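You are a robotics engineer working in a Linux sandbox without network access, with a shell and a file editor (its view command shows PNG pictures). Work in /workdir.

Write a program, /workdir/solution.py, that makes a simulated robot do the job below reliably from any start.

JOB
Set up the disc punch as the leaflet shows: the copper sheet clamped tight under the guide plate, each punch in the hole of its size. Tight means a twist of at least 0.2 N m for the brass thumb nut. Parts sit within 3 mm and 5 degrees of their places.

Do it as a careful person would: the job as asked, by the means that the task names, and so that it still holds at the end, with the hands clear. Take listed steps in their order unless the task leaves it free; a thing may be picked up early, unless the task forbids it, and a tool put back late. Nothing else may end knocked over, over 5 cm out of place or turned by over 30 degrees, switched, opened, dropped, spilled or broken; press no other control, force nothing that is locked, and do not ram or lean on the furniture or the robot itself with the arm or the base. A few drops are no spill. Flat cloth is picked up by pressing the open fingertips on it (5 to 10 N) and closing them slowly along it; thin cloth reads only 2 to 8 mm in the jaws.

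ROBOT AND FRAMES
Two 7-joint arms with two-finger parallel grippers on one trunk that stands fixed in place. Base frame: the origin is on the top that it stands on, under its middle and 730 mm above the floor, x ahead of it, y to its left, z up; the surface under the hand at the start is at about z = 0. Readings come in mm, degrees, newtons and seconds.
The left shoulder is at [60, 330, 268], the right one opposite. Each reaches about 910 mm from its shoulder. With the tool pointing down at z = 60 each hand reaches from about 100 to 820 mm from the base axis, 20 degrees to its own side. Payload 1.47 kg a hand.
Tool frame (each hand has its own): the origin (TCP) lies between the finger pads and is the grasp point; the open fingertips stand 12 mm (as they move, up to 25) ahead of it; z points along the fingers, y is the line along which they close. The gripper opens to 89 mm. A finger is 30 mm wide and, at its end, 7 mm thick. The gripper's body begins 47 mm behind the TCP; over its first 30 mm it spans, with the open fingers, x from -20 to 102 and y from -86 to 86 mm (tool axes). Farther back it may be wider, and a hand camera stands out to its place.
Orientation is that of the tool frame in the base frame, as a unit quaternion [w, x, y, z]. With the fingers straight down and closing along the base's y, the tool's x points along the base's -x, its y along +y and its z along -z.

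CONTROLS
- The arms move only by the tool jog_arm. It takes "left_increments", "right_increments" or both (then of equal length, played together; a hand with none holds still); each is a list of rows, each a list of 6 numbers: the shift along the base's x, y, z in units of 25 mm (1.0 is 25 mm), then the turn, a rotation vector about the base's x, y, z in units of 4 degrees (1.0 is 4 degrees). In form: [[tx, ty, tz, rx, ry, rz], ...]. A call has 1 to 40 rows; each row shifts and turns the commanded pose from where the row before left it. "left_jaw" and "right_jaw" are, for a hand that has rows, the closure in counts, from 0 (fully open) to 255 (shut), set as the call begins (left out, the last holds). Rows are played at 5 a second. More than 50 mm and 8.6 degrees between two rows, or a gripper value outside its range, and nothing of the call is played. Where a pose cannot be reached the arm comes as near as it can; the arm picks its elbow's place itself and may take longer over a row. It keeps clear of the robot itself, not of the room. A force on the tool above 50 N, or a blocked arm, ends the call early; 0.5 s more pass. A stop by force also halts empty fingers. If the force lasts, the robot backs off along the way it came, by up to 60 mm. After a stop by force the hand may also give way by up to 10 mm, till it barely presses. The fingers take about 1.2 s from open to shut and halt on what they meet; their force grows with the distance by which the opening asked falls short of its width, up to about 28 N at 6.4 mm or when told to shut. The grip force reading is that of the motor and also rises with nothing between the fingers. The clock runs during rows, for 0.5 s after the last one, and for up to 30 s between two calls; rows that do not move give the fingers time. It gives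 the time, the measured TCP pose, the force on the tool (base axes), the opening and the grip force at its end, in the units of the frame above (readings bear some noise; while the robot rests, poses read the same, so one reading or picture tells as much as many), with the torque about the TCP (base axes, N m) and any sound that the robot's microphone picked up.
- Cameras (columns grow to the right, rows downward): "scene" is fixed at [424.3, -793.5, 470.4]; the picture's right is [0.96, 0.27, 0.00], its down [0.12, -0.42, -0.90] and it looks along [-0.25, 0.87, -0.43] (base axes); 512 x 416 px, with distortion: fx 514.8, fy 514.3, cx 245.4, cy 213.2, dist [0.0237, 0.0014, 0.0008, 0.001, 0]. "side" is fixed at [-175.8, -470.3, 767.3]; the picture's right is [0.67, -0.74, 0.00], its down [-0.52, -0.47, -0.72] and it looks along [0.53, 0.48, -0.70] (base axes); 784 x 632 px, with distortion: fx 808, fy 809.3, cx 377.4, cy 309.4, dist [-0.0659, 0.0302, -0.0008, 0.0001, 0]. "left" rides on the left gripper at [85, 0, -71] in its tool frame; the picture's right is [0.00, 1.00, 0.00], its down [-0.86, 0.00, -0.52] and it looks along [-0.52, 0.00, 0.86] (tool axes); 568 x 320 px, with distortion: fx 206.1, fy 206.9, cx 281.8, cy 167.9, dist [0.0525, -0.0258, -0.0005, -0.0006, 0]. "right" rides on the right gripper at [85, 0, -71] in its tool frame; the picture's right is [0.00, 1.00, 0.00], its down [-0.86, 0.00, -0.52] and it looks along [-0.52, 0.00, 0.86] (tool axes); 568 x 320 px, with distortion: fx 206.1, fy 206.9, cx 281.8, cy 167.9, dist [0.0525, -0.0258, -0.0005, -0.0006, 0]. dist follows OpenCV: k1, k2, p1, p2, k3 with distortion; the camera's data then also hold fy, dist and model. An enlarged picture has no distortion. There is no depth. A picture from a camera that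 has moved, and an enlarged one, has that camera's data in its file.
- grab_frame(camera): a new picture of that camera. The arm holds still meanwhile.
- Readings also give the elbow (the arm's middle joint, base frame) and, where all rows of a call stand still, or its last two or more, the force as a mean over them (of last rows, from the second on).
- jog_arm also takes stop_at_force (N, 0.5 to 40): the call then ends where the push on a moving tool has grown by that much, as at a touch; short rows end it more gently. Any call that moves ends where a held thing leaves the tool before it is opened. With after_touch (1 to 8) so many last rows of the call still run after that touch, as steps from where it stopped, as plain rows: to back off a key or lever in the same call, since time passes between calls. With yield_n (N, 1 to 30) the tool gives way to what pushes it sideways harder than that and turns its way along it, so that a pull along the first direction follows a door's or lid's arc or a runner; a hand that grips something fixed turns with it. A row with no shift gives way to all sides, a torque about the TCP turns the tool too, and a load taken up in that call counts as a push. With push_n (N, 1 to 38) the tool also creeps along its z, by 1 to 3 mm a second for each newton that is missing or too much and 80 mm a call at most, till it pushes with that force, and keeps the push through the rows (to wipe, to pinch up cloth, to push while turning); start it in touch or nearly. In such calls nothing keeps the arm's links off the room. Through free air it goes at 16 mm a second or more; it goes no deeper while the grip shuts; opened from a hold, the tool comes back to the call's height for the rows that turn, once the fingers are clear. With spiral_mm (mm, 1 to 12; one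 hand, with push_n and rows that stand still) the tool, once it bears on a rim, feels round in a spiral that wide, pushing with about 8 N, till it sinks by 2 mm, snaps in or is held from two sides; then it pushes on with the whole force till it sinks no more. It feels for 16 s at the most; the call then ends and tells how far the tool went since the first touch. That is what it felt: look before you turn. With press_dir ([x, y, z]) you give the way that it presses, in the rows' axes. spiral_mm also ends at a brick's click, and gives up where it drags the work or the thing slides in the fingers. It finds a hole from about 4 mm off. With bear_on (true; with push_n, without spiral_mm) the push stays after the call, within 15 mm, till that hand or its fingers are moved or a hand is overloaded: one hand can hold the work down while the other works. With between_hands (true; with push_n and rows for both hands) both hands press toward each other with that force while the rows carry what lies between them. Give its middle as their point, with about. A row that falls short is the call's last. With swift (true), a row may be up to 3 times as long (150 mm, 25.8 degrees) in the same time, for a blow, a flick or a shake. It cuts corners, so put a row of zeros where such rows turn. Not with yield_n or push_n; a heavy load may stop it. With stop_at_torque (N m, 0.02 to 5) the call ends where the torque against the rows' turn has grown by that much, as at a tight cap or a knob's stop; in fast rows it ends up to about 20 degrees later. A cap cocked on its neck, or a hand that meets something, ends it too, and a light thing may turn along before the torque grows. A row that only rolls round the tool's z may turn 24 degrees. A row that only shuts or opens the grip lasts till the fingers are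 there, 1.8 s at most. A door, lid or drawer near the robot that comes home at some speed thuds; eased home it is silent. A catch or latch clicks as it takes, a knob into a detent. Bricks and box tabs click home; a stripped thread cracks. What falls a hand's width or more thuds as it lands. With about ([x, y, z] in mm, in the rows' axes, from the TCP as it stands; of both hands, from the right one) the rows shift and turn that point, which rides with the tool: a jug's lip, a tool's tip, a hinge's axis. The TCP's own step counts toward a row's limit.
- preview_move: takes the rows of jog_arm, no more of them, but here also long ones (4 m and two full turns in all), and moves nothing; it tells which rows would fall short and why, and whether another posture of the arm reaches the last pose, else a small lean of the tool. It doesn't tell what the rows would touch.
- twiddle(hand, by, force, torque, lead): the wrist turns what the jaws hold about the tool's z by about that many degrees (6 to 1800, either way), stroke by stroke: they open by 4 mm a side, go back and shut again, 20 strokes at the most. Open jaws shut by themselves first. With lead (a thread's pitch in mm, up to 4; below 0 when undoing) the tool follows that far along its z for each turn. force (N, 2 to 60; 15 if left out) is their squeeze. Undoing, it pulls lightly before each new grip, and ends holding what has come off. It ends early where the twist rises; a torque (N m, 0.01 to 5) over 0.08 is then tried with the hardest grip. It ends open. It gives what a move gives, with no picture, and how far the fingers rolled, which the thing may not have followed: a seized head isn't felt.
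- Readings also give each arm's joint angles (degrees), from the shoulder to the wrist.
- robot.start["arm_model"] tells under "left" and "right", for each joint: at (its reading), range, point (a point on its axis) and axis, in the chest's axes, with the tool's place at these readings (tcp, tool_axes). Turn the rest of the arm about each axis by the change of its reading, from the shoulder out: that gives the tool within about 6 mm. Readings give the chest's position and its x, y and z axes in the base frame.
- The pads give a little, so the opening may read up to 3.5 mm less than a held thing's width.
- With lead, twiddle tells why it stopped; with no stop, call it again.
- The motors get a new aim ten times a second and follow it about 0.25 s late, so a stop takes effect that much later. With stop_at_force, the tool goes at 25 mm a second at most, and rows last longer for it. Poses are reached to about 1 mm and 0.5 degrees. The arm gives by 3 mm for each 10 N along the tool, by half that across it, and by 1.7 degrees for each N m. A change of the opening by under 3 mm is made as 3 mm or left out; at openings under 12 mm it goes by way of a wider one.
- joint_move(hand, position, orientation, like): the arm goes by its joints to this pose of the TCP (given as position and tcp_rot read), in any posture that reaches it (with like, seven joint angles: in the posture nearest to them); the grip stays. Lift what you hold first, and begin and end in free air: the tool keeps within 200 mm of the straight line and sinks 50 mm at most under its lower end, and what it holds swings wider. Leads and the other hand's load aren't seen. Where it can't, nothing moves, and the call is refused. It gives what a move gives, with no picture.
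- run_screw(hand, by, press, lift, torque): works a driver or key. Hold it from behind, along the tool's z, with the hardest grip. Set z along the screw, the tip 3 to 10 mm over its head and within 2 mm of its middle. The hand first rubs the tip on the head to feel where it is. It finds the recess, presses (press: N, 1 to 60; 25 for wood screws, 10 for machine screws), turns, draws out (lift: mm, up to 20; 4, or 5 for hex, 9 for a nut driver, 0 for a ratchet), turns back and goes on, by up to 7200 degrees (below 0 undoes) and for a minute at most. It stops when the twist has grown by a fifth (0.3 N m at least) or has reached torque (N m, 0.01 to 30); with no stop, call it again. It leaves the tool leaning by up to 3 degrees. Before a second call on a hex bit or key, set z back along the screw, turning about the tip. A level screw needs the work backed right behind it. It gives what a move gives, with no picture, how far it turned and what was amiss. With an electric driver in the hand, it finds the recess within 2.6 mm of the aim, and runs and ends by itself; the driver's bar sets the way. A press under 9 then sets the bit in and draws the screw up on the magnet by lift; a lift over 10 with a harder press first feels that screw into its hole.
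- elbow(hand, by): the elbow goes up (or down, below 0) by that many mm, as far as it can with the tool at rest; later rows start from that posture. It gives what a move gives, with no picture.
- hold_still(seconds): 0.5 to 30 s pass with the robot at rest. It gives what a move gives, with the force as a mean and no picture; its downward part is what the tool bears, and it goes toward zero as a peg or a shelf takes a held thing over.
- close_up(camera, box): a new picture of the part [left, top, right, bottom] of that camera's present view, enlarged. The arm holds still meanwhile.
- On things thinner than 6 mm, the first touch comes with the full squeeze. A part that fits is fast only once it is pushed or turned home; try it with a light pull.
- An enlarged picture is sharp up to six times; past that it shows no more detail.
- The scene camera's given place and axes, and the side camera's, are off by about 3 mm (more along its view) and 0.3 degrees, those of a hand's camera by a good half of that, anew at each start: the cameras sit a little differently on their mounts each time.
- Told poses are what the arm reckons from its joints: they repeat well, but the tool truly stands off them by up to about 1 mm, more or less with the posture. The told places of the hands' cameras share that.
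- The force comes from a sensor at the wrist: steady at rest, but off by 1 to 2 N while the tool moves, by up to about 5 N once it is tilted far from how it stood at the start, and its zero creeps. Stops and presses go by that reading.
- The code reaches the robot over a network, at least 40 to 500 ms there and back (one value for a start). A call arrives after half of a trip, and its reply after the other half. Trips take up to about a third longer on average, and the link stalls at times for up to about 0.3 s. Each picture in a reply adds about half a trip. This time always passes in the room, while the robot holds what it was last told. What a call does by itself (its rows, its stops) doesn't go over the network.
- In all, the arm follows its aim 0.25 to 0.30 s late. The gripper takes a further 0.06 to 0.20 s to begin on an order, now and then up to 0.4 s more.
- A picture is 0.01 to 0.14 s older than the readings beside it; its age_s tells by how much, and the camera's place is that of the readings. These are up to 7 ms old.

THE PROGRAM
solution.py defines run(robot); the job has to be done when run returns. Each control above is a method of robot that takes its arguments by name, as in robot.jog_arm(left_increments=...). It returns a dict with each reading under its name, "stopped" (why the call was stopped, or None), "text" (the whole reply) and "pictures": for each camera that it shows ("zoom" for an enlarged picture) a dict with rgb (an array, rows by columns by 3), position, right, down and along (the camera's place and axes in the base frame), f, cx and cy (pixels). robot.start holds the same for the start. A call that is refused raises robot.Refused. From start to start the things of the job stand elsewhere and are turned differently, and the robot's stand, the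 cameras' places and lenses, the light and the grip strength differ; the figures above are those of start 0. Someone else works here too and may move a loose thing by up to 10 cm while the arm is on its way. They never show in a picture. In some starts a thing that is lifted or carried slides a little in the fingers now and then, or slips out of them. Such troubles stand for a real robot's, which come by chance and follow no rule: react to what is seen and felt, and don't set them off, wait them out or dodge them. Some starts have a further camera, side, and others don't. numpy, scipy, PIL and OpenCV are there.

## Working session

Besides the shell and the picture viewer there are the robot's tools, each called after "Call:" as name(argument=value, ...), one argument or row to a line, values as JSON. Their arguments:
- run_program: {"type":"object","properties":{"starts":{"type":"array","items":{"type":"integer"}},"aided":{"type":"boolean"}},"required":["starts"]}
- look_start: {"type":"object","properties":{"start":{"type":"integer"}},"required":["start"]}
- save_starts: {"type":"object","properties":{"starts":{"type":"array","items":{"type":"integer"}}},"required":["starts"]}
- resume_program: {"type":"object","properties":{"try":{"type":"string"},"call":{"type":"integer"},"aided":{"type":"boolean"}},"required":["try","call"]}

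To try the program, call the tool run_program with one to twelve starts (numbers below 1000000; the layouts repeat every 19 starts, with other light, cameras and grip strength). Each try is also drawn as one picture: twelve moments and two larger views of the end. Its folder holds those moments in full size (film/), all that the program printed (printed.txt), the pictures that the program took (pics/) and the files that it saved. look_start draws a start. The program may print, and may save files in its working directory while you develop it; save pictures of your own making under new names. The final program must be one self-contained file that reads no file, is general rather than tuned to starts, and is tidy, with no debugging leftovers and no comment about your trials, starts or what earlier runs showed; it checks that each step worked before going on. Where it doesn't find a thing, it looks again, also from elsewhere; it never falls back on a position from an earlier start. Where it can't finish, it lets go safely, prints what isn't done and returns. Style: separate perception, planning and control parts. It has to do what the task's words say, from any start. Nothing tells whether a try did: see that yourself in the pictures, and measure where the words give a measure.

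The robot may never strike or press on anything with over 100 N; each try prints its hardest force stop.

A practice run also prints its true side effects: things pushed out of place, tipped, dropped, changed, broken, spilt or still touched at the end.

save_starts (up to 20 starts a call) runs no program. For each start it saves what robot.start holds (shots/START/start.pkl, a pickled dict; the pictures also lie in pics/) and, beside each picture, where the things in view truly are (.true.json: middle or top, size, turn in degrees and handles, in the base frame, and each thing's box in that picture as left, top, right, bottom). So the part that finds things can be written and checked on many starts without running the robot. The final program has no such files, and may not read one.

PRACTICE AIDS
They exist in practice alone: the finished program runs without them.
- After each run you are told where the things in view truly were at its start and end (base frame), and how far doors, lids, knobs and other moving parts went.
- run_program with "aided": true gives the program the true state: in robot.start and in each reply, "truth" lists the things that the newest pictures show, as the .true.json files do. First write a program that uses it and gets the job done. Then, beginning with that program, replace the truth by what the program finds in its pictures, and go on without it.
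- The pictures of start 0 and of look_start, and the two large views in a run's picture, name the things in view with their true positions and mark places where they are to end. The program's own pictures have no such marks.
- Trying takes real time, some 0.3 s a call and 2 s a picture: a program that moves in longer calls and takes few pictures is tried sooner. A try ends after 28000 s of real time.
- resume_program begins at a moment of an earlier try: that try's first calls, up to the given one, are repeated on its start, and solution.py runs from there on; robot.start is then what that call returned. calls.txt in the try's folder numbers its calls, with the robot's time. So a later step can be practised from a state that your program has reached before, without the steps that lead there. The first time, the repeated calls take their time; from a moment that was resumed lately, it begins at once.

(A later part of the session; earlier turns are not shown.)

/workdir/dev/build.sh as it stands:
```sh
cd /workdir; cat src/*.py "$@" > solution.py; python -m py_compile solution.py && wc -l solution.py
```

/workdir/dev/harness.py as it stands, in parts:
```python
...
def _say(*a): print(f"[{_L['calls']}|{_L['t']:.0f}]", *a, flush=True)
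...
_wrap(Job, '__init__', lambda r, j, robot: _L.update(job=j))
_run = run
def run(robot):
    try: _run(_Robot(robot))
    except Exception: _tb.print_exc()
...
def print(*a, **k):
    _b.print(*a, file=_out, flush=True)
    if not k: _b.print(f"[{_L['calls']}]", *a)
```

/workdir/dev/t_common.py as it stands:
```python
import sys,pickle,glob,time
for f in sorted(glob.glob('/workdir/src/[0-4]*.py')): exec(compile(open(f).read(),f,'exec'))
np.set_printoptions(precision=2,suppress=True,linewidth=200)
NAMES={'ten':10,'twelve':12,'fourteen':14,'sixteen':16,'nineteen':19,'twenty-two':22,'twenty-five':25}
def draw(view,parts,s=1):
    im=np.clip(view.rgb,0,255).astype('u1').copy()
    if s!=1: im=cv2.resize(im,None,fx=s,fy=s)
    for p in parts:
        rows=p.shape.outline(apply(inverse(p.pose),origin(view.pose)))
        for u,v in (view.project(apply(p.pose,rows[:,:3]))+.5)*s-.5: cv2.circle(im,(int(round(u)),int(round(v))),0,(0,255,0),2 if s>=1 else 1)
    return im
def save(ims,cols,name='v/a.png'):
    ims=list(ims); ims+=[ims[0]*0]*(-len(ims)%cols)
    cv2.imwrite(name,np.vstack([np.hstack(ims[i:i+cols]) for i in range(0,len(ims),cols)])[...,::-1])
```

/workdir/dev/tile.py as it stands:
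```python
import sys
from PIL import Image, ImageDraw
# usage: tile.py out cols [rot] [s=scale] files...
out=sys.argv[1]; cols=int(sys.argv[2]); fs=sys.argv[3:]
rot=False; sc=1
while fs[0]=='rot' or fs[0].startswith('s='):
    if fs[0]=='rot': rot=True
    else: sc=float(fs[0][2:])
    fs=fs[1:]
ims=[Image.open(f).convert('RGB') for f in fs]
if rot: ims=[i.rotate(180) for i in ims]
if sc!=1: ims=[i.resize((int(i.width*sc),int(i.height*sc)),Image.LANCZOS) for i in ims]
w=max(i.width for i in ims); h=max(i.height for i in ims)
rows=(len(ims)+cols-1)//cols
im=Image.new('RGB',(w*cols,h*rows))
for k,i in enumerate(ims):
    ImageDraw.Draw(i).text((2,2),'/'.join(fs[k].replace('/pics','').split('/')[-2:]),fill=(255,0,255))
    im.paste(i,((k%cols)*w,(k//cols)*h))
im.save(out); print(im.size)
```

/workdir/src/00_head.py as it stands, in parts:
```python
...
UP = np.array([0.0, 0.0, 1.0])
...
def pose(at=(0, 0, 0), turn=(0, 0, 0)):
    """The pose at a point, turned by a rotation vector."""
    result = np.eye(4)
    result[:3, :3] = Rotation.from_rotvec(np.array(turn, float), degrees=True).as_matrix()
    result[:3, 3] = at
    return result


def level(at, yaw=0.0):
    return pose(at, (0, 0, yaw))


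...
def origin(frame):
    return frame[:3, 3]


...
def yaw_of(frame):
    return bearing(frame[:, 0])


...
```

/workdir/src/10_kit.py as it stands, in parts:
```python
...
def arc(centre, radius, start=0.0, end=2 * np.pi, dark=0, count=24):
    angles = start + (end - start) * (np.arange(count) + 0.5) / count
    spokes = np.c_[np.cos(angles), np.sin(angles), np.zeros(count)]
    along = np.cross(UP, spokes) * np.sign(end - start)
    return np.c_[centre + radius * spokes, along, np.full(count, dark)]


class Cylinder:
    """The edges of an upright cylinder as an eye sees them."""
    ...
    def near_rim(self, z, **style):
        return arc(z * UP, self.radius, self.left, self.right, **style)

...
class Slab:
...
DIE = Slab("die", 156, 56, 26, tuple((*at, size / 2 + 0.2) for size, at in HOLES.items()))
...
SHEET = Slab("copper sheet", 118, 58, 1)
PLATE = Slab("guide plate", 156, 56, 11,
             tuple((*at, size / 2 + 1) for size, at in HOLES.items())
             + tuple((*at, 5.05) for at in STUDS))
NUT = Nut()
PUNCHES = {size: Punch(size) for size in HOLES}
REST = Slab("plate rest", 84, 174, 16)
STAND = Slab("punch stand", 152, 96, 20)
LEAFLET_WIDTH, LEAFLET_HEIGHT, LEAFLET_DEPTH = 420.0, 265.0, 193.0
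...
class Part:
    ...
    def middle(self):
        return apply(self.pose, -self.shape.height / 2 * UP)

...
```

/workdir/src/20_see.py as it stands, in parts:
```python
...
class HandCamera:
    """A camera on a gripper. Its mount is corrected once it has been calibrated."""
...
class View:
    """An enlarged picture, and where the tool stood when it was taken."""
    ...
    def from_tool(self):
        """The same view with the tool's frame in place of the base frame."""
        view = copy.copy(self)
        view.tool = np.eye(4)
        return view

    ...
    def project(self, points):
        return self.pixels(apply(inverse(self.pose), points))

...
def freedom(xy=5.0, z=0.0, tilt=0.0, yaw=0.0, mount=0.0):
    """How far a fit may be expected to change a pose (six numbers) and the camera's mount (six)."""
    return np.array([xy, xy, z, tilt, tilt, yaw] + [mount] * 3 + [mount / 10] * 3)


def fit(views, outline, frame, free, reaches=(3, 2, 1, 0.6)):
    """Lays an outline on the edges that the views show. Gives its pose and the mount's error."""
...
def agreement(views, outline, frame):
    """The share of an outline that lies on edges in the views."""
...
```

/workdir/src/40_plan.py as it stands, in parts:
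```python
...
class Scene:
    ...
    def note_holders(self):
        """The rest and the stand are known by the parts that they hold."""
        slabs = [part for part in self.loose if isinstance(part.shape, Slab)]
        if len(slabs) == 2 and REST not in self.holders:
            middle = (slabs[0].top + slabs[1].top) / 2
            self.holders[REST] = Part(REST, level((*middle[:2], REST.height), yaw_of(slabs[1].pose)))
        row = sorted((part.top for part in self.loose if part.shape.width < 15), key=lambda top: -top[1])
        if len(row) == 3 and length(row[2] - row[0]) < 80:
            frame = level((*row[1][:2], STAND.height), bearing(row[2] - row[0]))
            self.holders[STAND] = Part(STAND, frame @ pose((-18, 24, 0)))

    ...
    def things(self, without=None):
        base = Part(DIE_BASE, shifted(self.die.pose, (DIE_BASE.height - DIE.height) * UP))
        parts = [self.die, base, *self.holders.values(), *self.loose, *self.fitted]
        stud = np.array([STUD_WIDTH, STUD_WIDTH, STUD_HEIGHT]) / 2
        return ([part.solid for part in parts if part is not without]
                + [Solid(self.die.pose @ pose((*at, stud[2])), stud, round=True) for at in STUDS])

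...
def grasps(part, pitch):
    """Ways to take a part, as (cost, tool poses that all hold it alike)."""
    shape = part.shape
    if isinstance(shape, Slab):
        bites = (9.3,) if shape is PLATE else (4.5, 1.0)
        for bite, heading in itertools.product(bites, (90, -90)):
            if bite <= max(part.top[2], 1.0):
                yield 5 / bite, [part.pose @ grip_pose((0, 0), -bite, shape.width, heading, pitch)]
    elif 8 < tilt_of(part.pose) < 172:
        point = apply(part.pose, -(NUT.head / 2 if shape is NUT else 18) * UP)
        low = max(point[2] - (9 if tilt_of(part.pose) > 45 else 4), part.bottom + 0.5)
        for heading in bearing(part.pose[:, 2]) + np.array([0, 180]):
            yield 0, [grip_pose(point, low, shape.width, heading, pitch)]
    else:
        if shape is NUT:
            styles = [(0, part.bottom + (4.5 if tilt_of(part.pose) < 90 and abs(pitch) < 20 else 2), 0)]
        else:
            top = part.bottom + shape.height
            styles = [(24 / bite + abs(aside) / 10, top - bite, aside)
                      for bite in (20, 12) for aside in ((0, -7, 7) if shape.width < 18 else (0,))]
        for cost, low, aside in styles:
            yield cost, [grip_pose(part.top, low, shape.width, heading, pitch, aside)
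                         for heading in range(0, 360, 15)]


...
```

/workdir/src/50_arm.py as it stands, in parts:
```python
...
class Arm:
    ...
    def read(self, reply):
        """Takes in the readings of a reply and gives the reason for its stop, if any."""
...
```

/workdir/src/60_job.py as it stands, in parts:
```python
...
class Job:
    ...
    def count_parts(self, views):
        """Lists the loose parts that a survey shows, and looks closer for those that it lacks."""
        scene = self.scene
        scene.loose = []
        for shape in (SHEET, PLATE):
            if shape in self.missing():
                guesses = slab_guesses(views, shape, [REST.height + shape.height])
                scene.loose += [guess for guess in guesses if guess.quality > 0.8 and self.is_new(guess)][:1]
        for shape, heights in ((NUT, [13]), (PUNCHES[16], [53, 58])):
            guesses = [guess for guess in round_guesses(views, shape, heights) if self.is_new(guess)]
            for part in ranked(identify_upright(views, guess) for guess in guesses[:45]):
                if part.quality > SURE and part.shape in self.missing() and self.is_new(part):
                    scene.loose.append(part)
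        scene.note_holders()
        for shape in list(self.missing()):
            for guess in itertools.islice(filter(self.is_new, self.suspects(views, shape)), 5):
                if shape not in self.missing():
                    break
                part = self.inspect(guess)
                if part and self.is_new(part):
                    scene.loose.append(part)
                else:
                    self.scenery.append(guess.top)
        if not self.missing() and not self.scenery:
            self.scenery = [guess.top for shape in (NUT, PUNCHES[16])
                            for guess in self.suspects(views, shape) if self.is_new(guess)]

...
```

```bash
cd /workdir && head -c 3500 runs/015_start0/trace.txt; echo ......; head -c 2500 runs/015_start11/trace.txt; ls runs/015_start0 | head; sed -n 74,84p runs/015_start11/calls.txt | cut -c1-220
```

```text
[52|92] calibrate right die [318.  -98.3  26. ] yaw-89.9 tilt0.0 q0.55 mount[-2.5  0.7  1.6]
[53|94]   elbow {} [312.3, -71.6, 150.8]   
[64|121]   elbow {} [343.7, -97.9, 150.3]   
[67|129] calibrate left die [318.3 -98.3  26. ] yaw-89.6 tilt0.0 q0.55 mount[ 0.2 -0.2  0.6]
[67|129] count_parts #0 coppe:0.96 guide:0.92 thumb:0.60 thumb:0.59 22 mm:0.71 19 mm:0.70 14 mm:0.69 10 mm:0.68 12 mm:0.68 25 mm:0.65 16 mm:0.64 missing []
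[76|147] identify #1 [225.1 175.4  17. ] -> copper sheet [224.7 175.5  17.6] yaw69.4 tilt0.0 q0.73 err[-0.3 -0.5  0.1] ttilt0
[79|153] follow_up #2 d[ 0.5 -0.1 -0.4] q0.92 err[ 0.2 -0.5 -0.2] ttilt0
Setback: the fingers closed to 56.1 mm, which isn't the copper sheet.
[121|218] count_parts #3 coppe:0.95 guide:0.92 thumb:0.60 thumb:0.60 19 mm:0.74 22 mm:0.72 16 mm:0.70 14 mm:0.68 10 mm:0.67 25 mm:0.66 12 mm:0.65 missing []
[133|243] identify #4 [226.  177.7  17. ] -> copper sheet [226.7 177.8  17.3] yaw69.5 tilt0.0 q0.73 err[-0.3 -0.2 -0.2] ttilt0
[136|248] follow_up #5 d[ 0.2 -0.1 -0.2] q0.94 err[-0.1 -0.3 -0.4] ttilt0
[142|263] grip left copper sheet [227.4 176.9  38.8] h160 p0 w56.4 f0.6
[146|269] grip_seen #6 [-0.9  0.  21. ] d[7.9 0.4 8. ] turn-2.5 q0.29 err[ 100.1 -273.4   41.4] ttilt0
[149|271] grip_seen #7 [ 7.  0. 29.] d[9.1 0.  8.8] turn3.0 q0.34 err[ 102.4 -273.8   41.3] ttilt0
[152|273] grip_seen #8 [16.1  0.  37.8] d[9.6 0.1 6.1] turn4.2 q0.38 err[ 102.1 -272.8   43.2] ttilt0
[155|276] grip_seen #9 [25.7  0.  43.9] d[9.4 0.  3.8] turn0.8 q0.53 err[ 101.4 -273.2   44.8] ttilt0
[157|284] lower_into_seat True [287.5 -98.5  73.7] h-180 p-5 off[-0.2 -0.1 -4. ]
[160|288] look_at_seat #10 NONE experr[  92.3 -273.3    9.5] ttilt0
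Setback: the copper sheet doesn't show in its place.
[198|345] count_parts #11 coppe:0.95 guide:0.92 thumb:0.60 thumb:0.60 22 mm:0.73 19 mm:0.71 16 mm:0.70 12 mm:0.69 10 mm:0.68 14 mm:0.68 25 mm:0.62 missing []
[210|370] identify #12 [225.1 175.4  17. ] -> copper sheet [226.2 174.9  17.7] yaw69.7 tilt0.0 q0.73 err[ 0.2 -0.1  0.2] ttilt0
[213|375] follow_up #13 d[-0.1  0.1 -0.3] q0.93 err[ 0.2  0.  -0.1] ttilt0
Setback: the fingers closed to 56.1 mm, which isn't the copper sheet.
[258|442] count_parts #14 coppe:0.94 guide:0.92 thumb:0.60 thumb:0.59 14 mm:0.71 22 mm:0.70 19 mm:0.70 10 mm:0.70 12 mm:0.67 16 mm:0.67 25 mm:0.65 missing []
[270|467] identify #15 [226.  177.7  17. ] -> copper sheet [227.3 176.9  17.4] yaw69.7 tilt0.0 q0.71 err[ 0.3 -0.1 -0.1] ttilt0
[273|473] follow_up #16 d[0.1 0.  0. ] q0.93 err[ 0.4 -0.1 -0.1] ttilt0
[279|483] grip left copper sheet [228.  176.4  38.8] h160 p0 w56.4 f0.5
[283|490] grip_seen #17 [ 0.1  0.  20.4] d[-0.3  0.2 -0.2] turn-0.0 q0.20 err[  88.9 -278.1   49.2] ttilt0
[288|501] lower_into_seat True [318.8 -98.3  47.9] h-180 p-0 off[ 0.2 -0.   0.7]
[291|505] look_at_seat #18 NONE experr[  89.3 -278.3    9.5] ttilt0
Setback: the copper sheet doesn't show in its place.
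[329|562] count_parts #19 coppe:0.95 guide:0.92 thumb:0.60 thumb:0.57 22 mm:0.72 19 mm:0.70 16 mm:0.69 10 mm:0.69 14 mm:0.69 12 mm:0.69 25 mm:0.64 missing []
[341|586] identify #20 [229.2 179.2  17. ] -> copper sheet [229.3 179.1  17.6] yaw69.7 tilt0.0 q0.67 err[ 0.3 -0.9  0.1] ttilt0
[344|592] follow_up #21 d[-0.2  0.1 -0.3] q0.95 err[ 0.1 -0.8 -0.2] ttilt0
Setback: the fingers closed to 55.5 mm, which isn't the copper sheet.
[389|659] count_parts #22 coppe:0.95 guide:0.92 thumb:0.59 thumb:0.59 19 mm:0.75 22 mm:0.73 16 mm:0.71 14 mm:0.71 12 mm:0.69 10 mm:0.69 25 mm:0.66 missing []
[40......
[51|84] calibrate right die [268.9 -48.2  26. ] yaw-90.3 tilt0.0 q0.56 mount[-3.7  0.5 -0.3]
[52|86]   elbow {} [257.5, -26.7, 150.0]   
[65|119] calibrate left die [268.  -48.4  26. ] yaw-90.0 tilt0.0 q0.56 mount[-1.8 -1.   1.7]
[65|119] count_parts #0 coppe:0.95 guide:0.88 thumb:0.65 thumb:0.53 14 mm:0.78 10 mm:0.76 22 mm:0.74 12 mm:0.73 25 mm:0.66 16 mm:0.63 19 mm:0.54 missing []
[74|136] identify #1 [164.7 173.5  17. ] -> copper sheet [162.1 174.5  16.7] yaw98.0 tilt0.0 q0.81 err[ 0.1  0.5 -0.8] ttilt0
Setback: the right hand didn't get where it should: it fell short.
[98|186]   elbow {} [249.8, -145.4, 330.0]   
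[119|216] count_parts #2 coppe:0.95 guide:0.88 thumb:0.66 thumb:0.53 14 mm:0.79 22 mm:0.76 12 mm:0.74 10 mm:0.74 25 mm:0.67 16 mm:0.61 19 mm:0.55 missing []
[128|231] identify #3 [164.7 173.5  17. ] -> copper sheet [162.2 174.6  16.4] yaw98.0 tilt0.0 q0.86 err[ 0.2  0.6 -1.1] ttilt0
Setback: the right hand didn't get where it should: it fell short.
[136|256]   elbow {} [169.9, 168.4, 163.0]   
[153|282]   elbow {} [249.9, -145.6, 329.8]   
[174|312] count_parts #4 coppe:0.95 guide:0.88 thumb:0.64 thumb:0.53 14 mm:0.78 10 mm:0.77 22 mm:0.76 12 mm:0.72 25 mm:0.63 16 mm:0.59 19 mm:0.51 missing []
[183|326] identify #5 [164.7 173.5  17. ] -> copper sheet [162.2 174.7  16.6] yaw98.0 tilt0.0 q0.89 err[ 0.2  0.7 -0.9] ttilt0
Setback: the right hand didn't get where it should: it fell short.
[207|376]   elbow {} [250.3, -145.1, 329.9]   
[228|406] count_parts #6 coppe:0.95 guide:0.88 thumb:0.63 thumb:0.54 10 mm:0.78 14 mm:0.77 22 mm:0.75 12 mm:0.75 25 mm:0.69 16 mm:0.61 19 mm:0.49 missing []
[237|420] identify #7 [164.7 173.5  17. ] -> copper sheet [162.2 174.5  16.6] yaw98.1 tilt0.0 q0.85 err[ 0.2  0.5 -0.9] ttilt0
Setback: the right hand didn't get where it should: it fell short.
[261|470]   elbow {} [249.8, -145.4, 330.0]   
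[282|500] count_parts #8 coppe:0.95 guide:0.88 thumb:0.64 thumb:0.53 22 mm:0.76 14 mm:0.76 10 mm:0.75 12 mm:0.74 25 mm:0.67 16 mm:0.61 19 mm:0.53 missing []
[291|514] identify #9 [164.7 173.5  17. ] -> copper sheet [162.  174.7  16.2] yaw98.0 tilt0.0 q0.85 err[ 0.   0.7 -1.3] ttilt0
Setback: the right hand didn't get where it should: it fell short.
[315|564]   elbow {} [250.3, -145.2, 329.9]   
[336|594] count_parts #10 coppe:0.95 guide:0.88 thumb:0.65 thumb:0.56 14 mm:0.77 22 mm:0.76 10 mm:0.75 12 mm:0.75 25 mm:0.65 16 mm:0.62 19 mm:0.52 missing []
[345|609] identify #11 [164.7 173.5  17. ] -> copper sheet [162.3 174.6  16.8] calls.txt
film
film.png
log.pkl
pics
printed.txt
solution.py
trace.txt
74 136.2 s close_up
75 136.6 s preview_move
76 143.6 s jog_arm
77 145.1 s joint_move
78 145.4 s preview_move
79 154.4 s jog_arm
80 159.1 s jog_arm
81 160.7 s jog_arm
82 160.9 s preview_move
83 169.9 s jog_arm
84 172.7 s jog_arm
```

View /workdir/start0/pics/000_side.png

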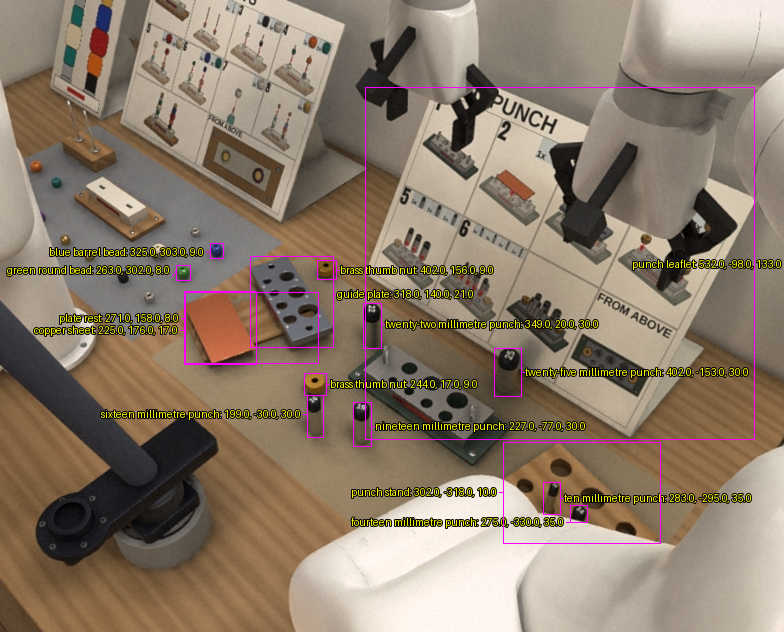

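```bash
cd /workdir && cat > dev/ev.py <<'EOF'
"""usage: ev.py run_dir scale cols event...   draws logged events (result overlay)"""
exec(open('/workdir/dev/t_common.py').read())
SH={s.name:s for s in (DIE,SHEET,PLATE,NUT,*PUNCHES.values())}
def load(run):
    L=pickle.load(open(f'/workdir/runs/{run}/log.pkl','rb'))
    cams={h:HandCamera() for h in L['mounts']}
    for h in cams: cams[h].mount=L['mounts'][h]
    def view(n):
        d=L['views'][n]; v=View(dict(d,rgb=cv2.imdecode(d['rgb'],1)),cams[d['hand']],d['tool']); v.n=n; v.truth=d['truth']; v.hand=d['hand']; return v
    L['view']=view
    return L
if __name__=='__main__' and len(sys.argv)>3:
    L=load(sys.argv[1]); s=float(sys.argv[2]); ims=[]
    for e in sys.argv[4:]:
        if e[0]=='v': ims.append(draw(L['view'](int(e[1:])),[],s)); continue
        bare=e[0]=='b'
        kind,ns,name,frame,res=L['events'][int(e.lstrip('b'))]
        part=Part(SH[res[0]],res[1]) if res else Part(SH[name],frame)
        print(e,kind,ns,name,res and round(res[2],2))
        for n in ns:
            v=L['view'](n)
            ims.append(draw(v.from_tool() if kind=='grip' else v,[] if bare else [part],s))
    save(ims,int(sys.argv[3]))
EOF
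python dev/ev.py 015_start0 1 2 1 2
```

```text
1 identify [17, 18, 19] copper sheet 0.73
2 follow [20] copper sheet 0.92
```

View /workdir/v/a.png

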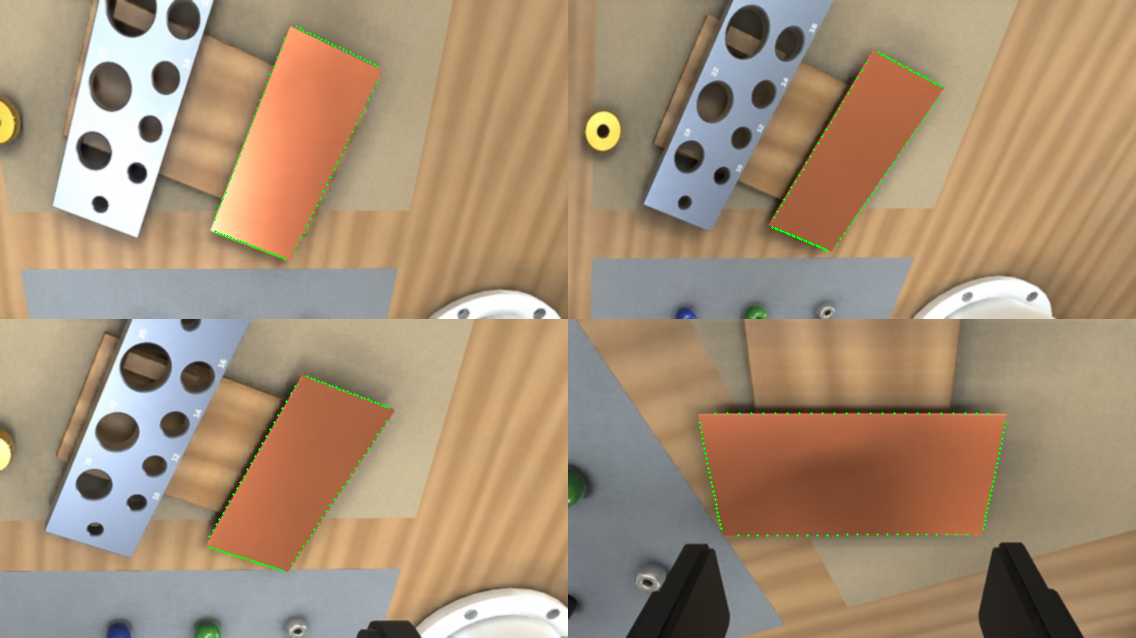

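```bash
cd /workdir && ls runs | tr '\n' ' '; ls runs/007*/film | tr '\n' ' '; ls runs/007*/pics | head -50 | tr '\n' ' '; python - <<'EOF'
import json,glob
for t in json.load(open(glob.glob('/workdir/shots/0/pics/*side.true.json')[0])):
    if isinstance(t,dict) and any(k in t['name'] for k in('rest','sheet','plate','stand')): print(t)
EOF
```

```text
002_start1 003_start1 004_start1 005_start1 006_start1 007_start1 008_start1 009_start9 010_start9 011_start9 012_start9 013_start13 014_start11 014_start13 014_start14 014_start16 014_start2 014_start4 014_start6 014_start8 015_start0 015_start11 00_112s.png 01_119s.png 02_119s.png 03_126s.png 04_133s.png 05_194s.png 06_194s.png 07_251s.png 08_268s.png 09_282s.png 10_282s.png 11_283s.png 094_left.json 094_left.png 101_left.json 101_left.png 104_left.json 104_left.png 112_left.json 112_left.png 120_zoom.json 120_zoom.png 123_zoom.json 123_zoom.png 125_zoom.json 125_zoom.png 126_side.json 126_side.png 127_zoom.json 127_zoom.png 128_left.json 128_left.png 130_left.json 130_left.png 132_zoom.json 132_zoom.png 133_side.json 133_side.png 134_zoom.json 134_zoom.png 
```

```bash
cd /workdir && head -c 1500 shots/0/pics/*side.true.json | tr -d ' \n'; echo; python dev/tile.py v/a.png 1 runs/007_start1/pics/133_side.png
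```

```text
{"time_s":0.0,"things":[{"name":"coppersheet","centre":[225.0,176.0,17.0],"size":[118.0,58.0,1.0],"yaw":-111.0,"tilt":0,"foot_top_z":[16.0,17.0],"box":[184,291,256,364]},{"name":"guideplate","centre":[318.0,140.0,21.0],"size":[156.0,56.0,11.0],"yaw":-111.0,"tilt":0,"foot_top_z":[16.0,27.0],"box":[250,256,333,347]},{"name":"tenmillimetrepunch","centre":[283.0,-295.0,35.0],"size":[10.0,10.0,60.0],"yaw":-102.0,"tilt":0,"foot_top_z":[5.0,65.0],"box":[543,482,560,514]},{"name":"twelvemillimetrepunch","centre":[267.0,-365.0,35.0],"size":[12.0,12.0,60.0],"yaw":-102.0,"tilt":0,"foot_top_z":[5.0,65.0]},{"name":"fourteenmillimetrepunch","centre":[275.0,-330.0,35.0],"size":[14.0,14.0,60.0],"yaw":-102.0,"tilt":0,"foot_top_z":[5.0,65.0],"box":[570,505,587,522]},{"name":"sixteenmillimetrepunch","centre":[199.0,-30.0,30.0],"size":[16.0,16.0,60.0],"yaw":-5.0,"tilt":0,"foot_top_z":[0.0,60.0],"box":[307,395,323,437]},{"name":"nineteenmillimetrepunch","centre":[227.0,-77.0,30.0],"size":[19.0,19.0,60.0],"yaw":-67.0,"tilt":0,"foot_top_z":[0.0,60.0],"box":[353,402,371,446]},{"name":"twenty-twomillimetrepunch","centre":[349.0,20.0,30.0],"size":[22.0,22.0,60.0],"yaw":-137.0,"tilt":0,"foot_top_z":[0.0,60.0],"box":[363,303,381,348]},{"name":"twenty-fivemillimetrepunch","centre":[402.0,-153.0,30.0],"size":[25
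(784, 632)
```

View /workdir/v/a.png

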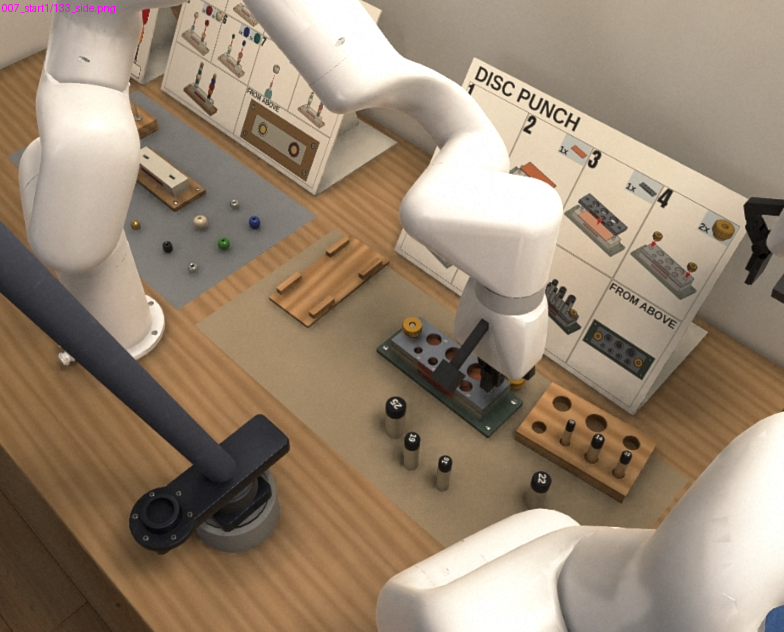

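```bash
cd /workdir && cat > dev/sub.py <<'EOF'
def sub(f, a, b, n=1):
    p='/workdir/'+f; s=open(p).read()
    assert s.count(a)>=1, ('missing',f,a[:60])
    assert n==0 or s.count(a)==n, ('count',s.count(a),f,a[:60])
    open(p,'w').write(s.replace(a,b))
EOF
python - <<'EOF'
exec(open('/workdir/dev/sub.py').read())
sub('src/10_kit.py','REST = Slab("plate rest", 84, 174, 16)\n','REST = Slab("plate rest", 84, 174, 7)\nREST_BAR = Slab("bar of the rest", 12, 44, 16)\n')
sub('src/40_plan.py','''            self.holders[REST] = Part(REST, level((*middle[:2], REST.height), yaw_of(slabs[1].pose)))
''','''            frame = level((*middle[:2], 0), yaw_of(slabs[1].pose))
            self.holders[REST] = [Part(REST, frame @ pose(REST.height * UP))] + [
                Part(REST_BAR, frame @ pose((x, y, REST_BAR.height))) for x in (-36, 36) for y in (-50, 50)]
''')
sub('src/40_plan.py','self.holders[STAND] = Part(STAND, frame @ pose((-18, 24, 0)))','self.holders[STAND] = [Part(STAND, frame @ pose((-18, 24, 0)))]')
sub('src/40_plan.py','*self.holders.values(), ','*itertools.chain(*self.holders.values()), ')
sub('src/40_plan.py','itertools.product(bites, (90, -90))','itertools.product(bites, (0, 180))')
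sub('src/60_job.py','[REST.height + shape.height]','[REST_BAR.height + shape.height]')
sub('dev/harness.py',"            snd = [","            if n == 'jog_arm' and 'short' in r['text']: _say('  JOG', [l for l in r['text'].split('\\n') if 'short' in l])\n            snd = [")
sub('dev/harness.py',"_run = run\n","_run = run\nSETBACKS_ALLOWED = 3\n")
EOF
sh dev/build.sh dev/harness.py
```

```text
1645 solution.py
```

Call:
run_program(
  starts=[0,11],
  aided=true,
)

```text
start 0: the program ran to its end; ended at 487 s after 278 calls; force stops 0; side effects: none; picture: runs/016_start0/film.png
truly, at the start (base frame, mm): copper sheet middle [225.0, 176.0, 17.0], turned -111.0 degrees; guide plate middle [318.0, 140.0, 21.0], turned -111.0 degrees; ten millimetre punch middle [283.0, -295.0, 35.0], turned -102.0 degrees; twelve millimetre punch middle [267.0, -365.0, 35.0], turned -102.0 degrees; fourteen millimetre punch middle [275.0, -330.0, 35.0], turned -102.0 degrees; sixteen millimetre punch middle [199.0, -30.0, 30.0], turned -5.0 degrees; nineteen millimetre punch middle [227.0, -77.0, 30.0], turned -67.0 degrees; twenty-two millimetre punch middle [349.0, 20.0, 30.0], turned -137.0 degrees; twenty-five millimetre punch middle [402.0, -153.0, 30.0], turned 17.0 degrees; brass thumb nut middle [244.0, 17.0, 9.0], turned 138.0 degrees; brass thumb nut middle [402.0, 156.0, 9.0], turned -3.0 degrees; punch leaflet middle [532.0, -98.0, 133.0], turned -90.0 degrees; punch stand middle [302.0, -318.0, 10.0], turned -102.0 degrees; plate rest middle [271.0, 158.0, 8.0], turned -111.0 degrees; blue barrel bead middle [325.0, 303.0, 9.0], turned -90.0 degrees; green round bead middle [263.0, 302.0, 8.0], turned -90.0 degrees
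truly, at the end (base frame, mm): copper sheet middle [317.0, -98.0, 27.0], turned -90.0 degrees; guide plate middle [318.0, -99.0, 33.0], turned -90.0 degrees; ten millimetre punch middle [283.0, -295.0, 35.0], turned -102.0 degrees; twelve millimetre punch middle [267.0, -365.0, 35.0], turned -102.0 degrees; fourteen millimetre punch middle [275.0, -330.0, 35.0], turned -102.0 degrees; sixteen millimetre punch middle [199.0, -30.0, 30.0], turned -5.0 degrees; nineteen millimetre punch middle [227.0, -77.0, 30.0], turned -67.0 degrees; twenty-two millimetre punch middle [349.0, 20.0, 30.0], turned -137.0 degrees; twenty-five millimetre punch middle [402.0, -153.0, 30.0], turned 17.0 degrees; brass thumb nut middle [244.0, 17.0, 9.0], turned 138.0 degrees; brass thumb nut middle [402.0, 156.0, 9.0], turned -3.0 degrees; plate rest middle [271.0, 158.0, 8.0], turned -111.0 degrees; green round bead middle [263.0, 302.0, 8.0], turned -90.0 degrees; pendant bar middle [343.0, 638.0, 53.0], turned -90.0 degrees; silver spacer bead middle [201.0, 298.0, 5.0], turned -90.0 degrees; blue barrel bead middle [325.0, 303.0, 9.0], turned -90.0 degrees
[278] Stopped, since the thumb nut can't be found. Not done: put on the thumb nut, put on the thumb nut, put on the 25 mm punch, put on the 22 mm punch, put on the 19 mm punch, put on the 16 mm punch, put on the 14 mm punch, put on the 12 mm punch, put on the 10 mm punch, tighten the nuts.
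[278] cpu 23s

start 11: the program ran to its end; ended at 347 s after 189 calls; force stops 0; side effects: none; picture: runs/016_start11/film.png
truly, at the start (base frame, mm): copper sheet middle [162.0, 174.0, 17.0], turned -82.0 degrees; guide plate middle [261.0, 188.0, 21.0], turned -82.0 degrees; ten millimetre punch middle [203.0, -285.0, 35.0], turned -85.0 degrees; twelve millimetre punch middle [209.0, -357.0, 35.0], turned -85.0 degrees; fourteen millimetre punch middle [206.0, -321.0, 35.0], turned -85.0 degrees; sixteen millimetre punch middle [344.0, -113.0, 30.0], turned -92.0 degrees; nineteen millimetre punch middle [161.0, -51.0, 30.0], turned -96.0 degrees; twenty-two millimetre punch middle [143.0, -276.0, 30.0], turned -152.0 degrees; twenty-five millimetre punch middle [204.0, -167.0, 30.0], turned -25.0 degrees; brass thumb nut middle [83.0, -131.0, 9.0], turned 167.0 degrees; brass thumb nut middle [346.0, -336.0, 9.0], turned -13.0 degrees; punch leaflet middle [482.0, -48.0, 133.0], turned -90.0 degrees; blue t-shirt middle [238.0, -548.0, 27.0], its own corners (two of the hem, then the upper outer ends) [[286.0, -493.0, 39.0], [288.0, -644.0, 6.0], [142.0, -563.0, 5.0], [269.0, -474.0, 31.0]], the middle of its top edge [283.0, -482.0, 6.0], 25% lying open; shirt tray middle [140.0, -556.0, 20.0], turned -90.0 degrees; plate rest middle [211.0, 181.0, 8.0], turned -82.0 degrees; punch stand middle [228.0, -301.0, 10.0], turned -85.0 degrees
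truly, at the end (base frame, mm): copper sheet middle [162.0, 174.0, 17.0], turned -82.0 degrees; guide plate middle [261.0, 188.0, 21.0], turned -82.0 degrees; ten millimetre punch middle [203.0, -285.0, 35.0], turned -85.0 degrees; twelve millimetre punch middle [209.0, -357.0, 35.0], turned -85.0 degrees; fourteen millimetre punch middle [206.0, -321.0, 35.0], turned -85.0 degrees; sixteen millimetre punch middle [344.0, -113.0, 30.0], turned -92.0 degrees; nineteen millimetre punch middle [161.0, -51.0, 30.0], turned -96.0 degrees; twenty-two millimetre punch middle [143.0, -276.0, 30.0], turned -152.0 degrees; twenty-five millimetre punch middle [204.0, -167.0, 30.0], turned -25.0 degrees; brass thumb nut middle [83.0, -131.0, 9.0], turned 167.0 degrees; brass thumb nut middle [346.0, -336.0, 9.0], turned -13.0 degrees; plate rest middle [211.0, 181.0, 8.0], turned -82.0 degrees; silver spacer bead middle [151.0, 348.0, 5.0], turned -90.0 degrees; green round bead middle [213.0, 351.0, 8.0], turned -90.0 degrees; blue barrel bead middle [275.0, 353.0, 9.0], turned -90.0 degrees; black drum bead middle [150.0, 408.0, 7.0], turned -90.0 degrees
[80] Setback: the right hand didn't get where it should: it fell short.
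[134] Setback: the right hand didn't get where it should: it fell short.
[188] Setback: the right hand didn't get where it should: it fell short.
[189] Stopped, since there were too many setbacks. Not done: put on the copper sheet, put on the guide plate, put on the thumb nut, put on the thumb nut, put on the 25 mm punch, put on the 22 mm punch, put on the 19 mm punch, put on the 16 mm punch, put on the 14 mm punch, put on the 12 mm punch, put on the 10 mm punch, tighten the nuts.
[189] cpu 17s
```

```bash
cd /workdir && cut -c1-200 runs/016_start0/trace.txt; echo ......; head -n 8 runs/016_start11/trace.txt | cut -c1-300
```

```text
[52|92] calibrate right die [317.9 -98.3  26. ] yaw-89.9 tilt0.0 q0.53 mount[-2.4  0.6  1.7]
[53|94]   elbow {} [312.3, -72.7, 151.2]   
[66|128] calibrate left die [318.3 -98.2  26. ] yaw-89.7 tilt0.0 q0.53 mount[-0.9 -0.3  0. ]
[66|128] count_parts #0 coppe:0.95 guide:0.94 thumb:0.64 thumb:0.60 22 mm:0.75 19 mm:0.71 14 mm:0.69 16 mm:0.68 10 mm:0.67 12 mm:0.67 25 mm:0.64 missing []
[67|135]   elbow {} [342.9, -97.8, 150.1]   
[76|147] identify #1 [225.1 175.4  17. ] -> copper sheet [224.7 174.7  17.3] yaw69.4 tilt0.0 q0.80 err[-0.3 -1.3 -0.2] ttilt0
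[83|170] follow_up #2 d[ 0.3  0.4 -0.5] q0.98 err[ 0.  -0.9 -0.7] ttilt0
[86|177] grip right copper sheet [225.  175.3  33.3] h-111 p-0 w57.9 f7.8
[90|184] grip_seen #3 [ 0.4  0.  16.4] d[-0.3  0.2 -0.2] turn0.0 q0.85 err[-0.6 -0.1  0.3] ttilt1
[95|195] lower_into_seat True [317.5 -98.1  43.3] h-90 p-0 off[-0.4  0.3  0.1]
[98|199] look_at_seat #4 d[-0.4  0.   0.4] q0.93 experr[ 0.9 -0.3 -0.5] ttilt0
[110|220] identify #5 [318.3 138.8  27. ] -> guide plate [318.3 139.7  26.5] yaw-110.6 tilt0.0 q0.82 err[ 0.3 -0.3  0. ] ttilt0
[113|225] follow_up #6 d[ 0.4  0.9 -0. ] q0.72 err[ 0.8  0.6 -0. ] ttilt0
[117|234] grip left guide plate [318.7 141.   39.3] h69 p0 w56.1 f28.2
[121|240] grip_seen #7 [ 0.3  0.  12.7] d[ 0.  -0.3 -0.4] turn0.0 q0.66 err[ 1.3  0.9 -0.3] ttilt1
[126|252] lower_into_seat True [318.2 -97.9  50.7] h90 p-0 off[-0.1  0.   0.4]
[129|255] look_at_seat #8 d[ 0.3 -0.1 -0.6] q0.79 experr[ 0.3  0.8 -0.5] ttilt0
[138|267] identify #9 [243.4  16.9  15.5] -> None 
[175|322] count_parts #10 thumb:0.60 thumb:0.59 22 mm:0.73 14 mm:0.70 16 mm:0.70 19 mm:0.69 12 mm:0.69 10 mm:0.68 25 mm:0.67 missing []
[184|336] identify #11 [243.7  16.4  17.1] -> None 
[204|367]   elbow {} [190.0, -106.0, 329.8]   
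[220|398]   elbow {} [190.3, 35.1, 330.3]   
[223|401] count_parts #12 thumb:0.63 thumb:0.59 16 mm:0.77 12 mm:0.74 14 mm:0.70 25 mm:0.68 10 mm:0.65 22 mm:0.65 19 mm:0.64 missing []
[232|416] identify #13 [243.7  16.7  16.4] -> None 
[269|471] count_parts #14 thumb:0.66 thumb:0.63 12 mm:0.78 16 mm:0.73 22 mm:0.71 14 mm:0.69 19 mm:0.69 25 mm:0.69 10 mm:0.66 missing []
[278|487] identify #15 [243.2  16.7  15.5] -> None 
Stopped, since the thumb nut can't be found. Not done: put on the thumb nut, put on the thumb nut, put on the 25 mm punch, put on the 22 mm punch, put on the 19 mm punch, put on the 16 mm punch, put o
cpu 23s
......
[51|85] calibrate right die [268.9 -48.2  26. ] yaw-90.3 tilt0.0 q0.57 mount[-3.1  0.  -0. ]
[52|86]   elbow {} [257.7, -27.5, 151.3]   
[65|119] calibrate left die [267.9 -48.3  26. ] yaw-90.0 tilt0.0 q0.57 mount[-1.6 -1.2  1.9]
[65|119] count_parts #0 coppe:0.95 guide:0.88 thumb:0.65 thumb:0.55 14 mm:0.76 10 mm:0.75 12 mm:0.74 22 mm:0.74 25 mm:0.72 16 mm:0.64 19 mm:0.57 missing []
[74|137] identify #1 [164.7 173.5  17. ] -> copper sheet [162.3 174.9  16.8] yaw98.1 tilt0.0 q0.88 err[ 0.3  0.9 -0.7] ttilt0
[80|160]   JOG ['right hand out of reach, approached as far as the arm can: row 19 (row 19: the arm would meet the other arm; short by 11.0 mm and 1.0 degrees)']
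Setback: the right hand didn't get where it should: it fell short.
[81|161]   JOG ['right hand out of reach, approached as far as the arm can: row 1 (row 1: the arm would meet the other arm; short by 6.0 mm and 0.0 degrees)']
```

View /workdir/runs/016_start11/film.png

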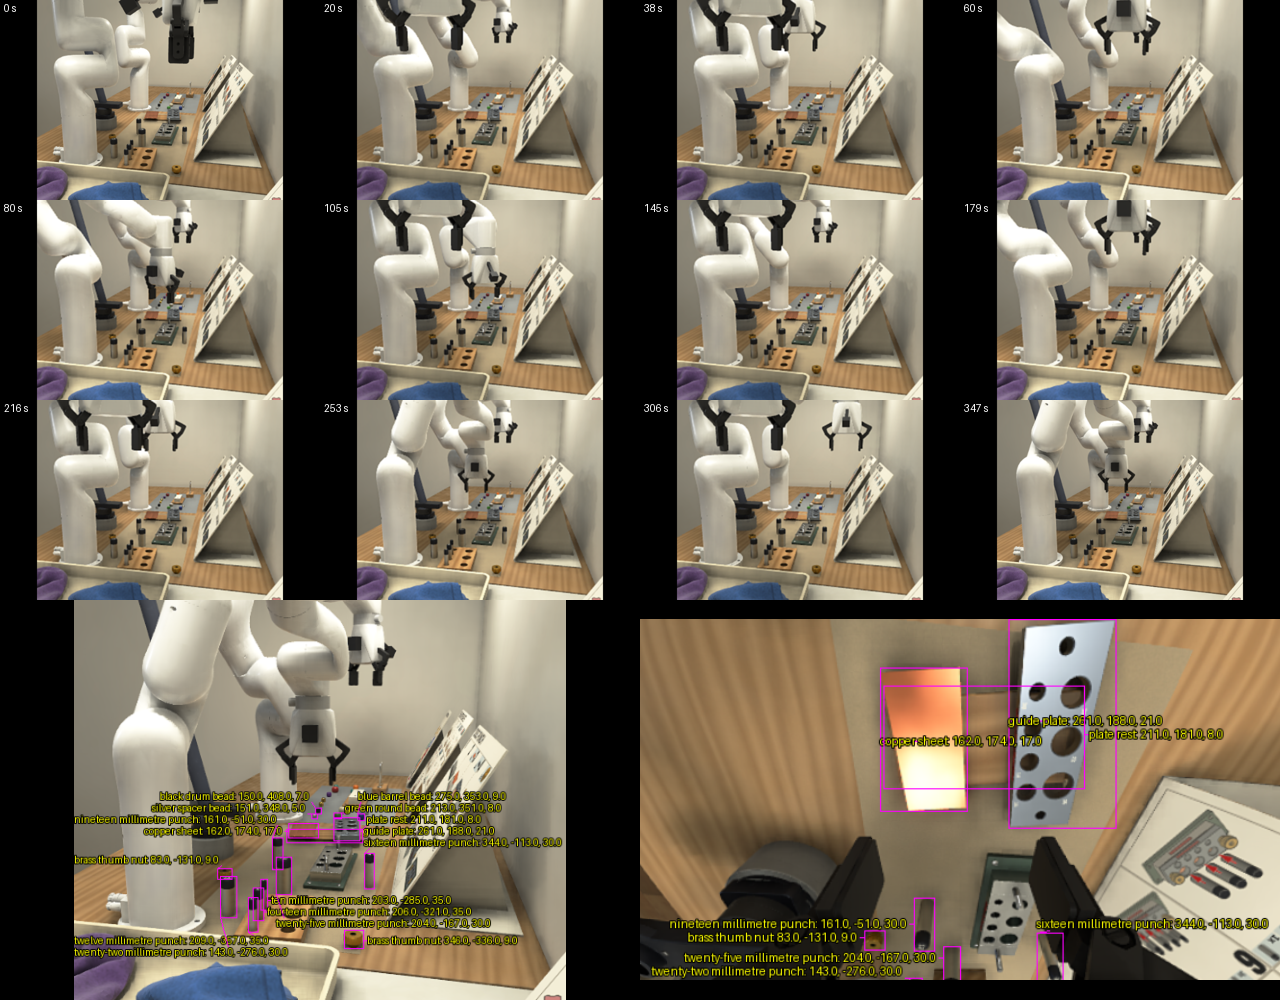

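```bash
cd /workdir && python dev/ev.py 016_start0 1 2 9 7
```

```text
9 identify [29, 30, 31] thumb nut None
7 grip [27] guide plate 0.66
```

View /workdir/v/a.png

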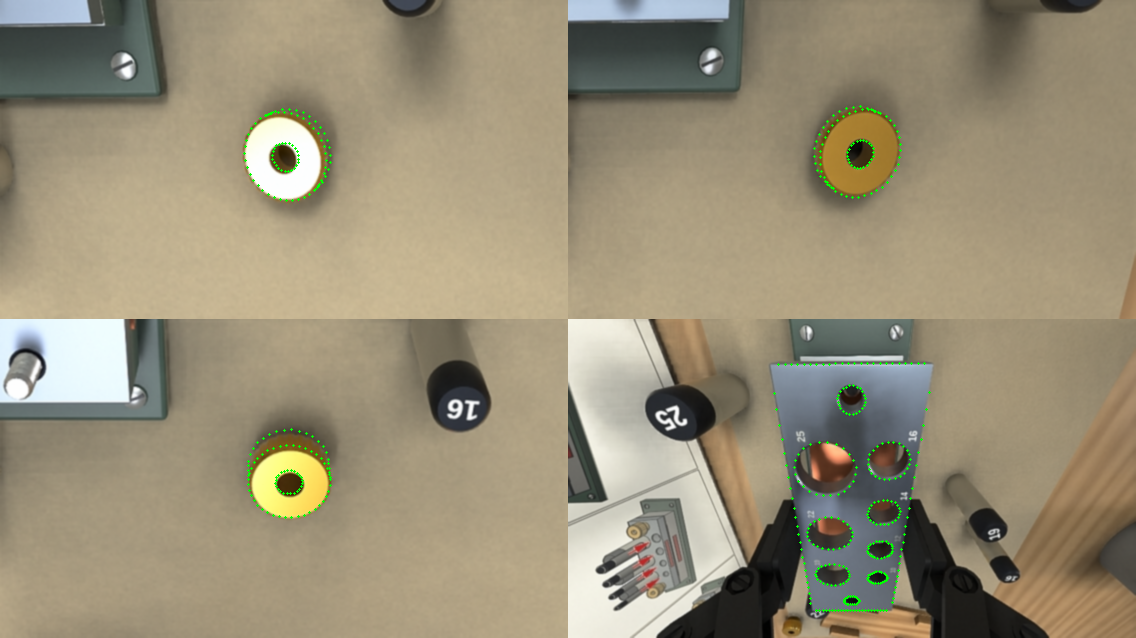

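```bash
cd /workdir && cat > dev/t_nut.py <<'EOF'
exec(open('/workdir/dev/ev.py').read())
L=load('016_start0')
ims=[]
for e in (9,11,13):
    kind,ns,name,frame,res=L['events'][e]
    vs=[L['view'](n) for n in ns]
    best=[]
    for r in (11.6,11.8,12,12.2,12.4):
      for b in (3.6,3.8,4,4.2):
        o=lambda eye: np.vstack([arc(0*UP,r,count=40),arc(0*UP,b,dark=1)])
        f,_=fit(vs,o,frame,freedom(z=3),(2,1,.6))
        best.append((round(agreement(vs,o,f),2),r,b,origin(f)))
    best.sort(key=lambda t:-t[0]); print(best[:3])
    f=level(best[0][3])
    print([(z,round(agreement(vs,lambda eye:Cylinder(eye,13).near_rim(-z,count=30),f),2)) for z in (0,1,2,3,6,7,8,9,10,11,12)])
    if e==9:
      for v in vs:
        c=v.project(origin(f)).astype(int); ims.append(cv2.resize(cv2.imdecode(L['views'][v.n]['rgb'],1)[c[1]-60:c[1]+60,c[0]-60:c[0]+60],None,fx=3,fy=3,interpolation=cv2.INTER_CUBIC))
save(ims,3)
EOF
python dev/t_nut.py; python dev/tile.py v/b.png 2 runs/007_start1/pics/12[0357]_zoom.png
```

```text
[(np.float64(0.56), 12.2, 4.2, array([243.62,  16.96,  17.24])), (np.float64(0.55), 12, 4.2, array([243.62,  16.97,  17.3 ])), (np.float64(0.55), 12.2, 4, array([243.61,  16.96,  17.28]))]
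[(0, np.float64(0.36)), (1, np.float64(0.35)), (2, np.float64(0.37)), (3, np.float64(0.39)), (6, np.float64(0.51)), (7, np.float64(0.48)), (8, np.float64(0.42)), (9, np.float64(0.45)), (10, np.float64(0.47)), (11, np.float64(0.39)), (12, np.float64(0.33))]
[(np.float64(0.92), 12.2, 4.2, array([243.95,  16.66,  16.79])), (np.float64(0.91), 12, 4.2, array([243.94,  16.69,  16.9 ])), (np.float64(0.86), 12.2, 4, array([243.97,  16.65,  16.77]))]
[(0, np.float64(0.08)), (1, np.float64(0.12)), (2, np.float64(0.22)), (3, np.float64(0.41)), (6, np.float64(0.32)), (7, np.float64(0.26)), (8, np.float64(0.26)), (9, np.float64(0.4)), (10, np.float64(0.37)), (11, np.float64(0.2)), (12, np.float64(0.11))]
[(np.float64(0.56), 12, 4.2, array([243.69,  17.09,  17.08])), (np.float64(0.54), 12, 4, array([243.7 ,  17.06,  17.09])), (np.float64(0.53), 11.8, 4.2, array([243.67,  17.04,  17.19]))]
[(0, np.float64(0.41)), (1, np.float64(0.42)), (2, np.float64(0.37)), (3, np.float64(0.34)), (6, np.float64(0.44)), (7, np.float64(0.47)), (8, np.float64(0.47)), (9, np.float64(0.48)), (10, np.float64(0.51)), (11, np.float64(0.4)), (12, np.float64(0.35))]
(1568, 1272)
```

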